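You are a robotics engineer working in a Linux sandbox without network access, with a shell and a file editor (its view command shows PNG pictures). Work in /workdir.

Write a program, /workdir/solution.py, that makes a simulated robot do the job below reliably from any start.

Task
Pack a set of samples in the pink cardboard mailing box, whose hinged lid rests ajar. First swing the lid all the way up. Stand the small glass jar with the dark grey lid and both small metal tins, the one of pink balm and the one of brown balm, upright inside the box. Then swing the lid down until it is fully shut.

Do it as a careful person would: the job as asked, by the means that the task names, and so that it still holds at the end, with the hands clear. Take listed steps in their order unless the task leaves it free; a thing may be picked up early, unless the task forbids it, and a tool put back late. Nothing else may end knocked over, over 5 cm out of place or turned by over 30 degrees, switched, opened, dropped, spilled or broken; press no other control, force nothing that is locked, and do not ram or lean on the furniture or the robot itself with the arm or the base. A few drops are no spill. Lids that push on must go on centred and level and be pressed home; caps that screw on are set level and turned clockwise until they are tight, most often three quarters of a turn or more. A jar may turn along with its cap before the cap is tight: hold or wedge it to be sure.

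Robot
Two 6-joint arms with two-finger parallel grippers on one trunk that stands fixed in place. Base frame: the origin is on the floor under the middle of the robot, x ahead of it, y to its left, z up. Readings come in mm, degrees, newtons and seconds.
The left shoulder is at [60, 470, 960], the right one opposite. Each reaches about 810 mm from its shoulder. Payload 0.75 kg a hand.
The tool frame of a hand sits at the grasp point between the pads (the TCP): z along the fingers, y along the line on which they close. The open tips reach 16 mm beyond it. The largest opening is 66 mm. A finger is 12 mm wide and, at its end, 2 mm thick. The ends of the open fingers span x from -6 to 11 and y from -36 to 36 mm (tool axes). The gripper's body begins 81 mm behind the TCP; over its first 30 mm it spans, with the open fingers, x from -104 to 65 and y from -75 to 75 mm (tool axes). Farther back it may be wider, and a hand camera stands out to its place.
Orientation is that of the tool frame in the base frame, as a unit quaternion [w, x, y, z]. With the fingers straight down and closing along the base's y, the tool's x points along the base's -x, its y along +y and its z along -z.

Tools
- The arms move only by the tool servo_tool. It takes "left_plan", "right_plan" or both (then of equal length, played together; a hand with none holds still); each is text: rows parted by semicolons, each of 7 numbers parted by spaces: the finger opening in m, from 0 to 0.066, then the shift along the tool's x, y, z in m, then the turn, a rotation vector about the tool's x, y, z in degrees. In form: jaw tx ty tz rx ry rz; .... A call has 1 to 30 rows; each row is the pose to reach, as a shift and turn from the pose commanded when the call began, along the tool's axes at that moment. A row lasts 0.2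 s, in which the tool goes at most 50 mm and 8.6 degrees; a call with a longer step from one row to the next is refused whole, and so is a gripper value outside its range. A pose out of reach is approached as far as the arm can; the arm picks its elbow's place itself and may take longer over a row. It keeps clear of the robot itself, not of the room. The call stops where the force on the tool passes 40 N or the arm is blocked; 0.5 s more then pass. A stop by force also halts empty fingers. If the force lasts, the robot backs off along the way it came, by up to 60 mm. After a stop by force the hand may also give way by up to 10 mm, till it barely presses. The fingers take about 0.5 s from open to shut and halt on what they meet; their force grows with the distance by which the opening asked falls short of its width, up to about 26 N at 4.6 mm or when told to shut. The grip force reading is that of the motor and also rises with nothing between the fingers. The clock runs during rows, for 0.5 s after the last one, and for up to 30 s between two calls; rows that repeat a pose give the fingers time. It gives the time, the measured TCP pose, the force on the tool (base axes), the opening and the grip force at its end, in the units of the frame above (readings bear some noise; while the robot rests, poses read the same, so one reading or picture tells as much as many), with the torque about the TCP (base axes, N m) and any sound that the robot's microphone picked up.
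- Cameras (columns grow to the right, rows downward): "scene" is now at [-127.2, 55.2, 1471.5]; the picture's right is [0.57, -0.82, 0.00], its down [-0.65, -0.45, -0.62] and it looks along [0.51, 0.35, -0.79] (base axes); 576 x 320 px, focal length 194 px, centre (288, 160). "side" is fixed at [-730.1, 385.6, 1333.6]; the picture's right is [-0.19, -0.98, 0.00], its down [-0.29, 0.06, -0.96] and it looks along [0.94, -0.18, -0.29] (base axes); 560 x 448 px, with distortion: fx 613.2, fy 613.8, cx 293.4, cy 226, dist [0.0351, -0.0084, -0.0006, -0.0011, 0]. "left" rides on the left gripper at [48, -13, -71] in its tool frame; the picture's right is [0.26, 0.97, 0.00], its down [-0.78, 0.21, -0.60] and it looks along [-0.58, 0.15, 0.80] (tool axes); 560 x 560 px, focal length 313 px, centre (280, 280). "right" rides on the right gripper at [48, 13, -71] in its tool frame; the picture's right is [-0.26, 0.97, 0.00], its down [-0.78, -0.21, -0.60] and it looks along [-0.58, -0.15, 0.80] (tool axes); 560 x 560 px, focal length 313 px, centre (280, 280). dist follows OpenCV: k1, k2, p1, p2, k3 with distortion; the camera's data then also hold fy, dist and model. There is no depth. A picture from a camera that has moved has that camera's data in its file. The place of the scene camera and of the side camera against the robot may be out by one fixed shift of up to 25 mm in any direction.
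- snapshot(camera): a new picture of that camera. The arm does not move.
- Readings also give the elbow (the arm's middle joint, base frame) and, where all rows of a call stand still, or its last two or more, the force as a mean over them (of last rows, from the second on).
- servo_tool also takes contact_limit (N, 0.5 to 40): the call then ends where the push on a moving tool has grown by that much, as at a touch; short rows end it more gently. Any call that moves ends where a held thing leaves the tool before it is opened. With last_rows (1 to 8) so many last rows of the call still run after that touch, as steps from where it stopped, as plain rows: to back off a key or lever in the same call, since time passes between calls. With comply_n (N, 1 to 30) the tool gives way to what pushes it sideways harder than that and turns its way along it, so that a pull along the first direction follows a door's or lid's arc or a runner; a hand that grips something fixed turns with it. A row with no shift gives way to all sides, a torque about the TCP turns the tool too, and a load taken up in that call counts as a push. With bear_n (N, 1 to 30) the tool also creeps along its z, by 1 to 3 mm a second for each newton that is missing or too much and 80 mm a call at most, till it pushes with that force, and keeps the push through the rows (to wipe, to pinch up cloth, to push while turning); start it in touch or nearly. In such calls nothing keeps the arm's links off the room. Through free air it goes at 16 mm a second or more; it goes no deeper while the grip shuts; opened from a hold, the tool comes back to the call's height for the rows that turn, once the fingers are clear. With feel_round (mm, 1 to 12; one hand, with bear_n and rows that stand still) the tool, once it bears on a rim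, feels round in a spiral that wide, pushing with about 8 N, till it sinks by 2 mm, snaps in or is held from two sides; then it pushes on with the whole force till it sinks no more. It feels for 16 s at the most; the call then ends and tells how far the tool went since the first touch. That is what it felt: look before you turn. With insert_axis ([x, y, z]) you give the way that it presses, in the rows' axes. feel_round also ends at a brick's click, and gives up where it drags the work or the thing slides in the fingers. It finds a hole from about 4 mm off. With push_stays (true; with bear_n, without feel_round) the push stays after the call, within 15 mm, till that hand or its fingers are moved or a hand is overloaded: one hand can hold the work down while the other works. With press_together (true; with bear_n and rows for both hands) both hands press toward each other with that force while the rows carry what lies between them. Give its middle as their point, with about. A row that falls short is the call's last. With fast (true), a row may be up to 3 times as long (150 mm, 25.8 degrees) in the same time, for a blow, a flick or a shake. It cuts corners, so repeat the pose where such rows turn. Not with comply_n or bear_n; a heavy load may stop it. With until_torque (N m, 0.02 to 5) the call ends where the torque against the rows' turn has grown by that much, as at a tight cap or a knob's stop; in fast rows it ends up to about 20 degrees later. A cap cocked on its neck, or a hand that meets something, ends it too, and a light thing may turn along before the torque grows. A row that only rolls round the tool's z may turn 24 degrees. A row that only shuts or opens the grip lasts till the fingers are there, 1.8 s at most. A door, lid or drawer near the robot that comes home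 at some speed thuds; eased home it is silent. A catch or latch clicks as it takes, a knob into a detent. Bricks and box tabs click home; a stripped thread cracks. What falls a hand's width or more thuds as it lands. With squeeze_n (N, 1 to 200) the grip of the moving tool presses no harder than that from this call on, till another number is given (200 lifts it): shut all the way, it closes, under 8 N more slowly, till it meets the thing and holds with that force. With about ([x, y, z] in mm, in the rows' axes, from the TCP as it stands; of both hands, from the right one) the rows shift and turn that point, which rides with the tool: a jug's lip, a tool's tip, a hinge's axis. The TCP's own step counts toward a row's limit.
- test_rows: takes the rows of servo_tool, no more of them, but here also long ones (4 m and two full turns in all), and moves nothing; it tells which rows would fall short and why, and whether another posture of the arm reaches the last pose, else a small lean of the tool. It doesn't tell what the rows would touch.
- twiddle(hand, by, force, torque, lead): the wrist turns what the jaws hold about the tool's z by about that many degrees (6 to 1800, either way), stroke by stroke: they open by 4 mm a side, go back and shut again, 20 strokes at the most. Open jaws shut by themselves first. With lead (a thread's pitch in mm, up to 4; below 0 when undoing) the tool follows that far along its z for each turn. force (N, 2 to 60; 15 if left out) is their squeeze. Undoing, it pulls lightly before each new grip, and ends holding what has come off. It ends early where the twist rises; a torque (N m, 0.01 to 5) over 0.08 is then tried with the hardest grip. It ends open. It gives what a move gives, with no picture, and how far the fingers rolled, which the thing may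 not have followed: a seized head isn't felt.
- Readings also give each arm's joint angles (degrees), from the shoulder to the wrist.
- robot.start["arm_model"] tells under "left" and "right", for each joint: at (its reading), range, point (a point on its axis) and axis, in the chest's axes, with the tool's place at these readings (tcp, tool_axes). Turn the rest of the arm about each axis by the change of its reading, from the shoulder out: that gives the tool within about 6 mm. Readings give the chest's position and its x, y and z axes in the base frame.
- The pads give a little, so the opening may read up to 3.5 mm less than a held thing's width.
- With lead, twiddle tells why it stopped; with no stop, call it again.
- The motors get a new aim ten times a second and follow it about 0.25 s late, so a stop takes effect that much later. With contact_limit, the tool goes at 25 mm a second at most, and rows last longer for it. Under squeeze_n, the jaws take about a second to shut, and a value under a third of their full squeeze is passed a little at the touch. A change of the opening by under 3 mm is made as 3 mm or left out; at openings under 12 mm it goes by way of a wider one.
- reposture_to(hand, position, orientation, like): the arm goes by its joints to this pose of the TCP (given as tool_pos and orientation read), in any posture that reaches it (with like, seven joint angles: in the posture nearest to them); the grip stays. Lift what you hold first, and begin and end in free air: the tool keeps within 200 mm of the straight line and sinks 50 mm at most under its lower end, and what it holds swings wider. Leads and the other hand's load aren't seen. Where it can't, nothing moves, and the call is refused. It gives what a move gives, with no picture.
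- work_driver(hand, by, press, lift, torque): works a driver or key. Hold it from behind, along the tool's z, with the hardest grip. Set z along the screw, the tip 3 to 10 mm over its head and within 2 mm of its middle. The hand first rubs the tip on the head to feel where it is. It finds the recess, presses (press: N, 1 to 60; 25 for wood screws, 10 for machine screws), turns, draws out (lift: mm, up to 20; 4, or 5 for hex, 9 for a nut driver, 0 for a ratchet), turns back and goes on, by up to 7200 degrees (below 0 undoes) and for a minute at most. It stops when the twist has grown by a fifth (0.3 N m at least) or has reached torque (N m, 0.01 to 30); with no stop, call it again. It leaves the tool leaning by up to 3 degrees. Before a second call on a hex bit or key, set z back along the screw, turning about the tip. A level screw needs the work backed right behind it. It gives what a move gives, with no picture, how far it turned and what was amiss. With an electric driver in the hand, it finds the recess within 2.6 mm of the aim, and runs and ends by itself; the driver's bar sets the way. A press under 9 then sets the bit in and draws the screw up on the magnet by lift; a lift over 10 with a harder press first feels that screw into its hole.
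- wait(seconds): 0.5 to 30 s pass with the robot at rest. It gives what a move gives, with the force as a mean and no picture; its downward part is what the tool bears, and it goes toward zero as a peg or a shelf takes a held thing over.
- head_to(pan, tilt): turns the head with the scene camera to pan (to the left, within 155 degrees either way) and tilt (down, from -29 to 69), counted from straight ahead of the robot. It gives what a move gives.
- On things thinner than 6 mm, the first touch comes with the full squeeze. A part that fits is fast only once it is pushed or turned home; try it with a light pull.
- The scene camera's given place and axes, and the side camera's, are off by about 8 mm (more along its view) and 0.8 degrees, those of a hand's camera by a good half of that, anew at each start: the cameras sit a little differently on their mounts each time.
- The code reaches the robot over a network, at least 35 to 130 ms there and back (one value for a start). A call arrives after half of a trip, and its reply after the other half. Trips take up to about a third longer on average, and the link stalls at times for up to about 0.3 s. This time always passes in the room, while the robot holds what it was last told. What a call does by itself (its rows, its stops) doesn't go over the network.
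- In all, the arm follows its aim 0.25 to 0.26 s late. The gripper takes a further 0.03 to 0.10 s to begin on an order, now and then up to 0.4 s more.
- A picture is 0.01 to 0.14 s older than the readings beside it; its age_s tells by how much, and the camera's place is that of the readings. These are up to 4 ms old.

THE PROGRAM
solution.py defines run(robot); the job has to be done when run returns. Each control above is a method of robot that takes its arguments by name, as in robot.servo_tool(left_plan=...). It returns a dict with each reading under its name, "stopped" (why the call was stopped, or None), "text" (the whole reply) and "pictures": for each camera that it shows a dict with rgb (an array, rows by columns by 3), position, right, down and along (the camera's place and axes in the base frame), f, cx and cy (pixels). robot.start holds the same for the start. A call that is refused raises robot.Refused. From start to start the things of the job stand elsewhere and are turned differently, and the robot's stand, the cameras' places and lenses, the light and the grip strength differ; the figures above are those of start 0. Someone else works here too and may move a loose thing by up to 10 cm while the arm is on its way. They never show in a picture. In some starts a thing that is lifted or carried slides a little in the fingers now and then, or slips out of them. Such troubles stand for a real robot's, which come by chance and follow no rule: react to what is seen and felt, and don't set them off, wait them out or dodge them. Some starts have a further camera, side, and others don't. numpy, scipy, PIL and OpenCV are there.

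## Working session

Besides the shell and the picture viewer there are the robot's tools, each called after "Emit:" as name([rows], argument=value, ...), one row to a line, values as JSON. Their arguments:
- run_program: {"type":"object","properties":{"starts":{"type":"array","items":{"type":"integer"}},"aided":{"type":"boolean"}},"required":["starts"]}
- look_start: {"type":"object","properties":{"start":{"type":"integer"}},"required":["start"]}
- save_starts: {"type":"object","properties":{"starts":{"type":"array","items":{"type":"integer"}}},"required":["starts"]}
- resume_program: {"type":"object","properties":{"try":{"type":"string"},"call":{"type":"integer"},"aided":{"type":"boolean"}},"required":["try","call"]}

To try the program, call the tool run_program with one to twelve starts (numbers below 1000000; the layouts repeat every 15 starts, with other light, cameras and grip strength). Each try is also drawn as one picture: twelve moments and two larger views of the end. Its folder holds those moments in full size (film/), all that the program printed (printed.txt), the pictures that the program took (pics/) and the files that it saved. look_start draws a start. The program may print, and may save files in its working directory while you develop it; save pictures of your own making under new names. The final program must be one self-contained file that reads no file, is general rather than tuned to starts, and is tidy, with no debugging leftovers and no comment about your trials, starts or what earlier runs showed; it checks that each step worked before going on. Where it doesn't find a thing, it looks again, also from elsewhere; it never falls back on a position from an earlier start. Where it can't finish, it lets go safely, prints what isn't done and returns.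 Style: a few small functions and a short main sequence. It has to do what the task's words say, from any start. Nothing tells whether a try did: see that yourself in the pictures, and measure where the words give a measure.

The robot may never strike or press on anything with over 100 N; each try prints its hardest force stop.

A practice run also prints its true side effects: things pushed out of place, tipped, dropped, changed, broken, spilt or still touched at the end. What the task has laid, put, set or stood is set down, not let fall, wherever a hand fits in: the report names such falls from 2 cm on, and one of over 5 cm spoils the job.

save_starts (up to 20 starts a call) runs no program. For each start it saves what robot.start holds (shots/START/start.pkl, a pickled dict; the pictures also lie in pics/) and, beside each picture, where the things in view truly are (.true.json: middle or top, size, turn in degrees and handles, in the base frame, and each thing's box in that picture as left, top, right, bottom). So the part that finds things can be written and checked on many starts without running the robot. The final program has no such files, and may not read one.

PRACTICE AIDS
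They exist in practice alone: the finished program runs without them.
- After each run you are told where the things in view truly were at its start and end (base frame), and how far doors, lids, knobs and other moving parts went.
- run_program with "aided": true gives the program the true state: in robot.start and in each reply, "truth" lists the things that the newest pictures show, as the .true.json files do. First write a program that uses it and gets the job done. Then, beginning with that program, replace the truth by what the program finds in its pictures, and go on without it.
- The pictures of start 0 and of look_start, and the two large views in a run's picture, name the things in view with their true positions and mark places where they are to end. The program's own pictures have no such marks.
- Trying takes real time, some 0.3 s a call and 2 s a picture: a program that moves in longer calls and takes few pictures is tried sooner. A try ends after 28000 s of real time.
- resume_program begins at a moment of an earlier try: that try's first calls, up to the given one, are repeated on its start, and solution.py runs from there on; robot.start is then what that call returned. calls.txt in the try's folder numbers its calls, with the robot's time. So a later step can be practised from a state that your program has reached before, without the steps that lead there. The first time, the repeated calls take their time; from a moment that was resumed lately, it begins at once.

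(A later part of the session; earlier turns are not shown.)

View /workdir/dev/m1.png

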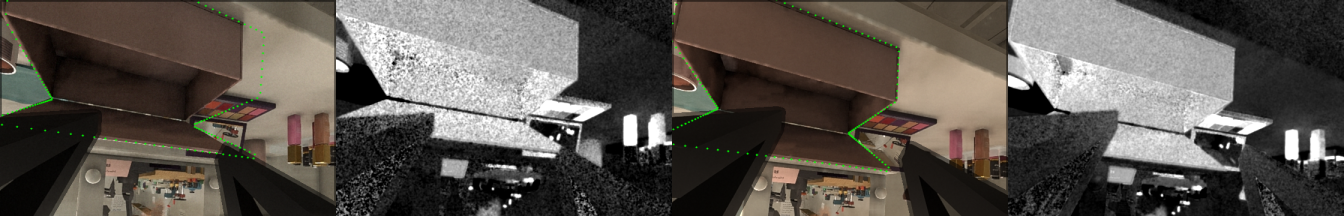

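```bash
cd /workdir; cat build.sh; cat src/a_vision.py
```

```text
#!/bin/sh
# build.sh [dev]
cat src/a_vision.py src/b_items.py $(ls src/c_*.py 2>/dev/null) src/d_arm.py src/e_*.py > solution.py
[ "$1" = dev ] && cat dev/tail.py >> solution.py
python -m py_compile solution.py; wc -l solution.py
import copy
import math
from contextlib import suppress
from dataclasses import dataclass, replace

import cv2
import numpy as np
from scipy.optimize import least_squares
from scipy.spatial import cKDTree
from scipy.spatial.transform import Rotation, Slerp

# Lengths are in mm and angles in degrees, in the base frame unless said otherwise.
UP = np.array([0.0, 0.0, 1.0])
TABLE_Z = 750.0
BOX_SIZE = np.array([130.0, 190.0, 60.0])       # front to hinge, along the hinge, height
LID_SIZE = np.array([142.0, 190.0, 3.0])
HINGE = np.array([65.0, 0.0, 62.0])             # from the middle of the box's underside
WALL = 3.0
LID_OPEN = 130.0
LID_ANGLES = (0.0, 30.0, 65.0, 100.0, LID_OPEN)
OPEN = 66.0


def turn(*vector):
    """Rotation matrix of a rotation vector."""
    return Rotation.from_rotvec(vector, degrees=True).as_matrix()


def unit(v):
    return v / (np.linalg.norm(v, axis=-1, keepdims=True) + 1e-9)


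def circle(radius, count):
    a = np.arange(count) * 2 * np.pi / count
    return radius * np.stack([np.cos(a), np.sin(a), 0 * a], 1)


def along(a, b, count):
    """Points spread between a and b, and the direction of the line at each."""
    share = (np.arange(count)[:, None] + 0.5) / count
    return a + share * (b - a), np.tile(unit(b - a), (count, 1))


# ---------------------------------------------------------------- pictures

def sample(image, uv, outside=0.0):
    flat = uv.reshape(-1, uv.shape[-2], 2).astype(np.float32)
    values = cv2.remap(image, flat[..., 0], flat[..., 1], cv2.INTER_LINEAR,
                       borderMode=cv2.BORDER_CONSTANT, borderValue=(outside,) * 3)
    return values.reshape(uv.shape[:-1] + image.shape[2:])


class View:
    """A hand picture, with the camera's place and maps of what the picture shows."""

    def __init__(self, picture, tcp, axes, mount, opening):
        self.f, self.centre = picture["f"], np.array([picture["cx"], picture["cy"]]) - 0.5
        self.tcp, self.axes, self.mount, self.opening = tcp, axes, mount, opening
        log = np.log(cv2.GaussianBlur(picture["rgb"].astype(np.float32), (0, 0), 0.8) + 12)
        self.light = log[..., 1].copy()
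        red, yellow = log[..., 0] - log[..., 1], log[..., 1] - log[..., 2]
        pale = (self.light > np.median(self.light)) & (np.abs(red) < 0.13)
        self.red = red - (np.median(red[pale]) if pale.mean() > 0.05 else 0.03)
        self.yellow = yellow - (np.median(yellow[pale]) if pale.mean() > 0.05 else 0.08)
        self.pink = np.clip(self.red - 0.5 * np.maximum(self.yellow, 0), -0.03, 0.3)
        self.clear = np.ones_like(self.light)
        self.clear[:3], self.clear[-3:], self.clear[:, :3], self.clear[:, -3:] = 0, 0, 0, 0

    @property
    def eye(self):
        return self.tcp + self.axes @ self.mount[0]

    def project(self, points):
        q = (points - self.eye) @ (self.axes @ self.mount[1])
        return np.clip(self.centre + self.f * q[..., :2] / np.maximum(q[..., 2:], 1e-3), -3e4, 3e4)

    def rays(self, uv):
        return np.insert((uv - self.centre) / self.f, 2, 1, axis=-1) @ (self.axes @ self.mount[1]).T

    def on_plane(self, uv, height):
        """The points at this height that the pixels show."""
        rays = self.rays(uv)
        return self.eye + rays * (height - self.eye[2]) / np.minimum(rays[..., 2:], -0.01)

    def outline(self, points, tangents):
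        """Pixels of points on a curve, and the curve's normals there."""
        uv = self.project(points)
        t = unit(self.project(points + 0.1 * tangents) - uv)
        return uv, np.stack([t[:, 1], -t[:, 0]], 1)

    def changed(self, **parts):
        other = copy.copy(self)
        vars(other).update(parts)
        return other

    def hide(self, points):
        """Leaves out the part of the picture that a convex body covers."""
        hull = cv2.convexHull(np.round(self.project(points)).astype(np.int32))
        cv2.fillConvexPoly(self.clear, hull, 0)
        cv2.polylines(self.clear, [hull], True, 0, 11)


def edge_offsets(view, image, uv, normals, reach, least):
    """How far along each normal the image rises most steeply, and whether it does so at all."""
    steps = np.arange(-reach - 1.5, reach + 2, 0.5)
    line = uv[:, None] + steps[:, None] * normals[:, None]
    aside = normals[:, None, ::-1] * [1.2, -1.2]
    profile = sum(sample(image, line + k * aside) for k in (-1, 0, 1)) / 3
    rise = (profile[:, 4:] - profile[:, :-4]) * (sample(view.clear, line)[:, 2:-2] > 0.99)
    steps, rows = steps[2:-2], np.arange(len(uv))
    best = (rise * (1 - 0.5 * (steps / reach) ** 2))[:, 1:-1].argmax(1) + 1
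    before, peak, after = rise[rows, best - 1], rise[rows, best], rise[rows, best + 1]
    shift = np.clip((before - after) / np.minimum(before - 2 * peak + after, -1e-6), -2, 2) / 4
    return steps[best] + shift, peak > least


def fit_edges(view, image, model, guess, spread, reaches, least):
    """Bends model(x) -> (pixels, normals, shown) onto the image's edges, x staying near guess.

    Returns x, the share of the shown points that lie on an edge, and how many are shown."""
    guess, stiffness = np.array(guess, float), np.array(spread, float) ** -2
    x = guess.copy()
    for reach in reaches:
        uv, normals, shown = model(x)
        shown = shown & (sample(view.clear, uv) > 0.99)
        offset, found = edge_offsets(view, image, uv, normals, reach, least)
        slope = np.stack([((model(x + d)[0] - uv) * normals).sum(1) / 0.02
                          for d in 0.02 * np.eye(len(x))], 1)
        step = np.zeros(len(x))
        for scale in (reach, reach / 2, reach / 3, reach / 3):
            weight = 0.4 * (shown & found) / (1 + ((offset - slope @ step) / scale) ** 2) ** 2
            step = np.linalg.solve((slope.T * weight) @ slope + np.diag(stiffness),
                                   slope.T @ (weight * offset) + stiffness * (guess - x))
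        x += step
    on_edge = shown & found & (np.abs(offset - slope @ step) < reach / 2)
    return x, on_edge.sum() / max(shown.sum(), 1), int(shown.sum())


# ---------------------------------------------------------------- the fingers in the picture

def finger_corners(side, opening):
    """The finger's outline as its camera sees it, from root to tip to root (tool frame)."""
    corners = np.array([[18.2, 19.5, -25.6], [10.1, 2.2, 14.4], [10.1, -0.05, 14.4],
                        [0.5, -0.15, 14.2], [-23.3, 6.5, -50.8]])
    return (corners + [0, opening / 2, 0]) * [1, side, 1]


def hide_fingers(view):
    for side in (-1, 1):
        corners = finger_corners(side, view.opening)
        roots = corners[[1, 3]] + 1.6 * (corners[[0, 4]] - corners[[1, 3]])
        view.hide(np.vstack([corners, roots]) @ view.axes.T + view.tcp)


def fit_mount(view):
    """Where the camera truly sits on the hand, from the outline of the open fingers."""
    lines = []
    for side in (-1, 1):
        c = finger_corners(side, view.opening)
        lines += [along(*c[[i, i + 1][::-side]], n) for i, n in ((0, 24), (2, 8), (3, 24))]
    points, tangents = (np.vstack(part) for part in zip(*lines))
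    on_hand = view.changed(tcp=np.zeros(3), axes=np.eye(3))

    def mount(x):
        return view.mount[0] + x[:3], view.mount[1] @ turn(*x[3:])

    def model(x):
        return *on_hand.changed(mount=mount(x)).outline(points, tangents), True

    def contrast(shift):
        uv, normals, _ = model(np.r_[shift, 0, 0, 0])
        inner, outer = sample(view.light, np.stack([uv - 4 * normals, uv + 4 * normals]), 4.0)
        return np.clip(outer - inner, 0, 0.6).mean()

    shifts = np.mgrid[-12:13:2, -12:13:2, -15:16:3].reshape(3, -1).T
    guess = np.r_[max(shifts, key=contrast), 0, 0, 0]
    x, quality, _ = fit_edges(view, view.light, model, guess, [4, 4, 4, 0.3, 0.3, 0.3],
                              (10, 6, 4, 3), 0.1)
    return mount(x), quality


# ---------------------------------------------------------------- the box

@dataclass
class Box:
    foot: np.ndarray        # middle of the underside
    yaw: float              # direction from the front wall to the hinge
    lid: float              # 0 is shut

    def point(self, local):
        return self.foot + np.asarray(local) @ turn(0, 0, self.yaw).T

    def local(self, point):
        return (point - self.foot) @ turn(0, 0, self.yaw)

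    def on_arc(self, angle, radius, sideways=0.0):
        return self.point(HINGE + turn(0, angle, 0) @ [-radius, sideways, 0])

    def blocks(self):
        """The body and the lid, each as middle, axes and half size."""
        axes = turn(0, 0, self.yaw)
        return [(self.foot + UP * BOX_SIZE[2] / 2, axes, BOX_SIZE / 2),
                (self.on_arc(self.lid, LID_SIZE[0] / 2), axes @ turn(0, self.lid, 0), LID_SIZE / 2)]

    def edges(self):
        """Points along all edges of body and lid, and the edges' directions."""
        parts = [(middle + (BLOCK_EDGES[0] * half) @ axes.T, BLOCK_EDGES[1] @ axes.T)
                 for middle, axes, half in self.blocks()]
        keep = np.r_[BLOCK_EDGES[1][:, 2] >= 0, BLOCK_EDGES[1][:, 2] == 0]
        return [np.vstack(part)[keep] for part in zip(*parts)]

    def surface(self):
        """Points on the inner rim and on the lid."""
        grid = np.mgrid[-1:1:23j, -1:1:33j, 1:2].reshape(3, -1).T
        (body, body_axes, body_half), (lid, lid_axes, lid_half) = self.blocks()
        rim = grid[np.abs(grid[:, :2]).max(1) > 0.999] * (body_half - [WALL, WALL, 0])
        return np.vstack([body + rim @ body_axes.T, lid + (grid[::2] * lid_half) @ lid_axes.T])

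    def holds(self, point):
        return bool((np.abs(self.local(point)[:2]) < BOX_SIZE[:2] / 2 - 12).all())

    def hit_by(self, eye, rays):
        hit = False
        for middle, axes, half in self.blocks():
            start, way = (eye - middle) @ axes, rays @ axes + 1e-9
            a, b = (-half - start) / way, (half - start) / way
            hit = hit | (np.maximum(np.minimum(a, b).max(-1), 0) < np.maximum(a, b).min(-1))
        return hit

    def outline(self, view):
        """Pixels of the edges, normals into the box, and which of them are on its silhouette."""
        uv, normals = view.outline(*self.edges())
        hits = self.hit_by(view.eye, view.rays(uv + np.reshape([0.5, 5, -0.5, -5], (4, 1, 1)) * normals))
        ahead, behind = hits[0] | hits[1], hits[2] | hits[3]
        return uv, normals * np.where(ahead, 1, -1)[:, None], ahead != behind


BLOCK_EDGES = [np.vstack(part) for part in zip(*(
    along(np.roll([-1.0, a, b], axis), np.roll([1.0, a, b], axis), (20, 28, 8)[axis])
    for axis in range(3) for a in (-1, 1) for b in (-1, 1)))]


def search_box(view, guess, span, yaws, lids):
    """The place near guess where the box's silhouette has most pink inside and least outside."""
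    pink = cv2.GaussianBlur(np.clip(view.pink / 0.08 - 0.4, 0, 1), (0, 0), 2)
    step = max(span / 12, 4)
    ticks = np.arange(-span, span + 1, step)
    shifts = np.stack(np.meshgrid(ticks, ticks, [0]), -1).reshape(-1, 1, 3)
    best, best_score = guess, -1
    for box in (replace(guess, yaw=yaw, lid=lid) for yaw in yaws for lid in lids):
        _, normals, shown = box.outline(view)
        uv = view.project(box.edges()[0][shown][::2] + shifts)
        across = normals[shown][::2] * 0.9 * step * view.f / np.linalg.norm(view.eye - box.foot)
        seen = sample(view.clear, uv + across) * sample(view.clear, uv - across)
        score = (seen * (sample(pink, uv + across) - sample(pink, uv - across))).mean(1)
        if score.max() > best_score:
            best, best_score = replace(box, foot=box.foot + shifts[score.argmax(), 0]), score.max()
    return best


def fit_box(view, guess, lid_spread=10.0, tilt_spread=2.5):
    """The box and the hand's true tilt that fit the picture, how well, and on how many points."""
    def unpack(x):
        return Box(x[:3], x[3], x[4]), turn(x[5], x[6], 0)

    def model(x):
        box, tilt = unpack(x)
        return box.outline(view.changed(axes=tilt @ view.axes))

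    x, quality, count = fit_edges(view, view.pink, model, [*guess.foot, guess.yaw, guess.lid, 0, 0],
                                  [30, 30, 10, 8, lid_spread, tilt_spread, tilt_spread],
                                  (20, 14, 10, 7, 5, 4, 3), 0.025)
    return *unpack(x), quality, count


def pink_cover(view, box, tilt):
    """How many more pink pixels than others the box would cover."""
    uv = np.dstack(np.meshgrid(*(np.arange(0, size, 4) for size in view.pink.shape[::-1])))
    covered = box.hit_by(view.eye, view.rays(uv) @ tilt.T) * view.clear[::4, ::4]
    return (covered * np.clip(view.pink[::4, ::4] / 0.04 - 1, -1, 1)).sum()


def rough_box(view, guess):
    return search_box(view, guess, 240, range(-30, 31, 10), LID_ANGLES)


def locate_box(view, guess):
    """The box in the view, near guess or further off, and the hand's tilt; None if it isn't there."""
    fits = [fit_box(view, search_box(view, start, 28, start.yaw + np.arange(-6, 7, 3), [lid]))
            for start in (guess, rough_box(view, guess)) for lid in LID_ANGLES]
    box, tilt, quality, count = max(fits, key=lambda fit: fit[2] * pink_cover(view, *fit[:2]))
    dbg('box', box.foot, '%.1f %.1f q%.2f n%d' % (box.yaw, box.lid, quality, count), Rotation.from_matrix(tilt).as_rotvec(degrees=True), ['%.0f:%.2f:%d' % (f[0].lid, f[2], pink_cover(view, *f[:2])) for f in fits[:len(LID_ANGLES)]])  # DEV
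    return (box, tilt) if quality > 0.7 and count > 40 else None
```

```bash
cd /workdir; cat src/b_items.py src/d_arm.py
```

```text
# ---------------------------------------------------------------- the samples

@dataclass(frozen=True)
class Sample:
    name: str
    radius: float
    height: float
    face: float             # radius of the dark circle on top: the lid, or the tin's mouth
    red: tuple              # ranges of that circle's colour
    yellow: tuple
    looks: tuple            # how it stands out: weights of light and red, and how far it runs down the side

    def has_colour(self, view, points):
        red, yellow = (np.median(sample(hue, view.project(points + DISC * self.face)), -1)
                       for hue in (view.red, view.yellow))
        return (self.red[0] < red) & (red < self.red[1]) & (self.yellow[0] < yellow) & (yellow < self.yellow[1])

    def rim(self, top):
        return top + RING[::2] * self.radius


JAR = Sample("glass jar", 26.0, 51.0, 22.0, (-0.15, 0.13), (-0.3, 0.2), ((1, 1.5, 12), (0, 2, 0)))
PINK_TIN = Sample("tin of pink balm", 21.0, 42.0, 19.0, (0.2, 1.0), (-0.5, -0.04), ((1, -1.5, 0),))
BROWN_TIN = Sample("tin of brown balm", 21.0, 42.0, 19.0, (0.2, 1.0), (-0.04, 0.5), ((1, -1.5, 0),))
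SAMPLES = (JAR, PINK_TIN, BROWN_TIN)
RING = circle(1.0, 48)
DISC = np.vstack([circle(0.3, 4), circle(0.6, 7)])


def fit_face(view, image, thing, skirt, guess):
    """The middle of a standing sample's top near guess, how well it fits, and on how many points."""
    def model(x):
        tilted = view.changed(axes=turn(x[3], x[4], 0) @ view.axes)
        near_side = RING @ (tilted.eye - x[:3]) > thing.face
        points = x[:3] + thing.face * RING - skirt * near_side[:, None] * UP
        uv, normals = tilted.outline(points, np.cross(UP, RING))
        return uv, -normals, True

    size = thing.face * view.f / np.linalg.norm(view.eye - guess)
    reaches = np.maximum(np.round(size * np.array([0.3, 0.2, 0.12, 0.09])), 3)
    x, quality, count = fit_edges(view, image, model, [*guess, 0, 0], [20, 20, 12, 1, 1], reaches, 0.08)
    return x[:3], quality, count


def find_sample(view, thing, near, span, least=0.8):
    """The middle of a standing sample's top within span of near; None if the view shows none."""
    ticks = np.arange(-span, span + 1, max(span / 70, 2))
    tops = near + np.stack(np.meshgrid(ticks, ticks, [0]), -1).reshape(-1, 1, 3)
    tops = tops[thing.has_colour(view, tops)]
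    if not len(tops):
        return None
    inner, outer = (view.project(tops + RING[::2] * (thing.face + d)) for d in (-4, 2))
    for light, red, skirt in thing.looks:
        image = light * view.light + red * view.red
        contrast = np.clip(sample(image, outer) - sample(image, inner), -0.1, 0.4)
        score = (contrast * sample(view.clear, inner) * sample(view.clear, outer)).mean(1)
        for _ in range(3):
            guess = tops[score.argmax(), 0]
            top, quality, count = fit_face(view, image, thing, skirt, guess)
            SEEN.append((top, quality, count, score.max(), thing.has_colour(view, top)))  # DEV
            if quality > least and count > 28 and abs(top[2] - near[2]) < 22 and thing.has_colour(view, top):
                return top
            score[np.linalg.norm(tops[:, 0] - guess, axis=1) < thing.face] = -1
    return None
SEEN = []  # DEV


# ---------------------------------------------------------------- what else stands on the table

def match_corners(a, b):
    """For each corner that both views show: the two eyes and the two rays to it."""
    square = np.float32([[200, 60], [360, 60], [360, 220], [200, 220]])
    warp = cv2.getPerspectiveTransform(square, np.float32(b.project(a.on_plane(square, TABLE_Z + 60))))
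    first, second = (np.uint8(np.clip(128 + 150 * (v.light - cv2.GaussianBlur(v.light, (0, 0), 12)), 0, 255))
                     for v in (a, b))
    second = cv2.warpPerspective(second, warp, first.shape[::-1], flags=cv2.INTER_LINEAR | cv2.WARP_INVERSE_MAP)
    here = cv2.goodFeaturesToTrack(first, 600, 0.01, 4, mask=cv2.erode(np.uint8(a.clear), np.ones((9, 9))))
    there = cv2.calcOpticalFlowPyrLK(first, second, here, None, winSize=(13, 13), maxLevel=2)[0]
    back, _, error = cv2.calcOpticalFlowPyrLK(second, first, there, None, winSize=(13, 13), maxLevel=2)
    here, there = here[:, 0], cv2.perspectiveTransform(there, warp)[:, 0]
    good = (np.linalg.norm(back[:, 0] - here, axis=1) < 0.7) & (sample(b.clear, there) > 0.99) & (error[:, 0] < 20)
    return np.stack(np.broadcast_arrays(a.eye, b.eye, unit(a.rays(here)), unit(b.rays(there))), 1)[good]


def cross_rays(matches, tilt):
    """Where each pair of rays meets, by how much they miss, and whether they meet nearby."""
    eye, base = matches[:, 0], matches[:, 1] - matches[:, 0]
    first, second = matches[:, 2] @ tilt.T, matches[:, 3] @ tilt.T
    normal = np.cross(first, second)
    sine = np.linalg.norm(normal, axis=1) + 1e-9
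    depth = (np.cross(base, second) * normal).sum(1) / sine ** 2
    return eye + first * depth[:, None], (normal * base).sum(1) / sine, (100 < depth) & (depth < 400) & (sine > 0.08)


def find_clutter(views):
    """Points on the things that a row of views shows, and the hand's true tilt in that row."""
    matches = np.vstack([match_corners(*pair[::way]) for pair in zip(views, views[1:]) for way in (1, -1)])
    _, miss, nearby = cross_rays(matches, np.eye(3))
    matches = matches[nearby & (np.abs(miss) < 8)]
    pitch, yaw = least_squares(lambda x: np.r_[cross_rays(matches, turn(x[0], 0, x[1]))[1], x / 3], np.zeros(2),
                               loss="cauchy", f_scale=0.7).x
    tilt = turn(pitch, 0, yaw)
    points, miss, _ = cross_rays(matches, tilt)
    points = points[np.abs(miss) < 2]
    return points[cKDTree(points).query(points, 4)[0][:, -1] < 9], tilt


# ---------------------------------------------------------------- an arm

class Trouble(Exception):
    """A step did not go as planned."""


def tool(heading=0.0, lean=0.0):
    """Tool axes with the fingers down, then leaning forward; the camera looks along heading."""
    return turn(0, 0, heading) @ turn(0, -lean, 0) @ np.diag([-1.0, 1.0, -1.0])


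def angle_between(a, b):
    return np.degrees(Rotation.from_matrix(a.T @ b).magnitude())


def heading_of(vector):
    return math.degrees(math.atan2(vector[1], vector[0]))


def spread_poses(poses, speed):
    """One pose for each 0.2 s along the path, with a gentle start and end."""
    points, axes = np.array([p for p, _ in poses]), [a for _, a in poses]
    lengths = [max(np.linalg.norm(points[i + 1] - points[i]), 5 * angle_between(*axes[i:i + 2]), 0.01)
               for i in range(len(poses) - 1)]
    marks = np.r_[0, np.cumsum(lengths)]
    share = np.linspace(0, 1, math.ceil(marks[-1] / (0.2 * speed)) + 2)[1:]
    at = np.minimum(marks[-1] * share ** 2 * (3 - 2 * share), marks[-1])
    return list(zip(np.stack([np.interp(at, marks, c) for c in points.T], 1),
                    Slerp(marks, Rotation.from_matrix(axes))(at).as_matrix()))


class Arm:
    JOINTS = [0, 1, 3, 4, 5, 6]
    # How far friction leaves each joint from its command, after it has moved up and down.
    LAG = np.array([[-0.2, -0.1, -0.1, -0.15, -0.2, -0.25], [0.2, 1.6, 1.0, 0.15, 0.25, 0.2]])

    def __init__(self, robot, hand):
        self.robot, self.hand, self.side = robot, hand, 1 if hand == "left" else -1
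        model, chest = robot.start["arm_model"][hand], np.array(robot.start["chest position"])
        self.zero, self.limits, self.pivots, self.hinges = (
            np.array(model[key])[self.JOINTS] for key in ("at", "range", "point", "axis"))
        self.pivots, self.hinges = self.pivots + chest, unit(self.hinges)
        self.zero_pose = model["tcp"] + chest, np.transpose(model["tool_axes"])
        self.shoulder, self.lag, self.jaw = self.pivots[1], self.LAG.copy(), OPEN
        self.read(robot.start)
        self.command = self.tcp, self.axes
        picture = robot.start["pictures"][hand]
        camera = np.stack([picture[key] for key in ("right", "down", "along")], 1)
        self.given_mount = self.axes.T @ (picture["position"] - self.tcp), self.axes.T @ camera
        self.mount, self.backdrops, self.tilt = self.given_mount, [], np.eye(3)

    def read(self, reply):
        self.tcp = np.array(reply[self.hand + "_tool_pos"], float)
        self.axes = Rotation.from_quat(np.roll(reply[self.hand + "_orientation"], -1)).as_matrix()
        self.joints = np.array(reply[self.hand + "_joint angles"])[self.JOINTS]
        self.opening = reply[self.hand + "_grip_width"]

    def forward(self, joints):
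        """The tool's place and axes at these joint angles, and the arm's Jacobian."""
        turns = Rotation.from_rotvec(self.hinges * (joints - self.zero)[:, None], degrees=True).as_matrix()
        axes, shift, hinges, pivots = np.eye(3), np.zeros(3), [], []
        for hinge, pivot, step in zip(self.hinges, self.pivots, turns):
            hinges.append(axes @ hinge)
            pivots.append(axes @ pivot + shift)
            axes, shift = axes @ step, axes @ (pivot - step @ pivot) + shift
        tcp = axes @ self.zero_pose[0] + shift
        return tcp, axes @ self.zero_pose[1], np.hstack([np.cross(hinges, tcp - pivots), hinges]).T

    def inverse(self, tcp, axes, joints):
        """Joint angles for a pose, found from the given ones on; None if it is out of reach."""
        for _ in range(40):
            place, turned, jacobian = self.forward(joints)
            error = np.r_[tcp - place, Rotation.from_matrix(axes @ turned.T).as_rotvec()]
            if np.abs(error[:3]).max() < 0.02 and np.abs(error[3:]).max() < 2e-4:
                return joints
            step = np.degrees(np.linalg.lstsq(jacobian, error, rcond=None)[0])
            joints = np.clip(joints + step * min(1, 20 / np.abs(step).max()), *self.limits.T)
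        return None

    def posture(self):
        """The joint angles that give the present pose in the model."""
        joints = self.inverse(self.tcp, self.axes, self.joints)
        return self.joints if joints is None else joints

    def reaches(self, tcp, axes):
        """Whether the arm gets to this pose neither fully stretched nor folded onto its shoulder."""
        upper, fore = np.linalg.norm(self.pivots[[2, 4]] - self.pivots[[1, 2]], axis=1)
        wrist = tcp - axes[:, 2] * np.linalg.norm(self.zero_pose[0] - self.pivots[4])
        way = wrist - self.shoulder
        return np.linalg.norm(way) < upper + fore - 20 and np.linalg.norm(way[:2]) > 150

    def within_reach(self, tcp, axes):
        """The place itself, or the nearest one at its height toward the shoulder that the arm reaches."""
        inward = unit((self.shoulder - tcp) * [1, 1, 0])
        return next((tcp + d * inward for d in range(0, 500, 5) if self.reaches(tcp + d * inward, axes)), tcp)

    def settle(self):
        """Commands the arm to where it is, so that later rows start from a known pose."""
        self.command = self.tcp, self.axes
        quaternion = np.roll(Rotation.from_matrix(self.axes).as_quat(), 1)
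        with suppress(self.robot.Refused):
            self.read(self.robot.reposture_to(hand=self.hand, position=self.tcp.tolist(),
                                              orientation=quaternion.tolist()))

    def play(self, commands):
        for first in range(0, len(commands), 30):
            (tcp, axes), part = self.command, commands[first:first + 30]
            rows = [np.r_[self.jaw / 1000, axes.T @ (p - tcp) / 1000,
                          Rotation.from_matrix(axes.T @ a).as_rotvec(degrees=True)] for p, a in part]
            plan = ";".join(" ".join(f"{value:.5f}" for value in row) for row in rows)
            reply = self.robot.servo_tool(**{self.hand + "_plan": plan})
            self.read(reply)
            self.command = part[-1]
            if reply["stopped"] or "out of reach" in reply["text"]:
                self.settle()
            if reply["stopped"]:
                raise Trouble(f"the {self.hand} arm was stopped: {reply['stopped']}")

    def move(self, *poses, speed=110.0, pressing=False):
        """Moves through (place, axes) poses, leading each joint by what friction holds back."""
        begin = joints = self.posture()
        commanded = self.inverse(*self.command, joints)
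        lag, commands = 0 * joints if commanded is None else joints - commanded, [self.command]
        for pose in spread_poses([(self.tcp, self.axes), *poses], speed):
            before, joints = joints, self.inverse(*pose, joints)
            if joints is None:
                raise Trouble(f"the {self.hand} arm cannot reach {np.round(pose[0])}")
            lag = np.clip(lag - 10 * (joints - before), *self.lag)
            command = self.forward(joints - lag)[:2]
            if (np.linalg.norm(command[0] - commands[-1][0]) > 48
                    or angle_between(command[1], commands[-1][1]) > 8.3):
                commands += spread_poses([commands[-1], command], 120)[:-1]
            commands.append(command)
        self.play(commands[1:] + commands[-1:])
        if not pressing:
            if np.linalg.norm(self.tcp - poses[-1][0]) > 35:
                raise Trouble(f"the {self.hand} arm fell short of {np.round(poses[-1][0])}")
            ended = self.posture()
            for edge, way in enumerate((1, -1)):
                moved = (way * (ended - begin) > 0.2) & (lag == self.lag[edge])
                seen = np.clip(ended - joints + lag, self.LAG[edge] - 0.8, self.LAG[edge] + 0.8)
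                self.lag[edge, moved] = seen[moved]
            self.lag.sort(axis=0)
            sag = poses[-1][0][2] - self.tcp[2]
            if sag > 4:
                self.play([(self.command[0] + min(sag, 25) * UP, self.command[1])] * 2)

    def grip(self, opening):
        self.jaw = opening
        self.play([self.command] * 2)

    def look(self):
        """A picture from the hand, with the fingers left out; the first few also place the camera."""
        picture = self.robot.snapshot(camera=self.hand)["pictures"][self.hand]
        view = View(picture, self.tcp, self.tilt @ self.axes, self.given_mount, self.opening)
        if self.opening > OPEN - 1 and len(self.backdrops) < 6:
            self.backdrops.append(view.light)
            mount, quality = fit_mount(view.changed(light=np.mean(self.backdrops, 0)))
            if quality > 0.6:
                self.mount = mount
        view.mount = self.mount
        hide_fingers(view)
        return view
```

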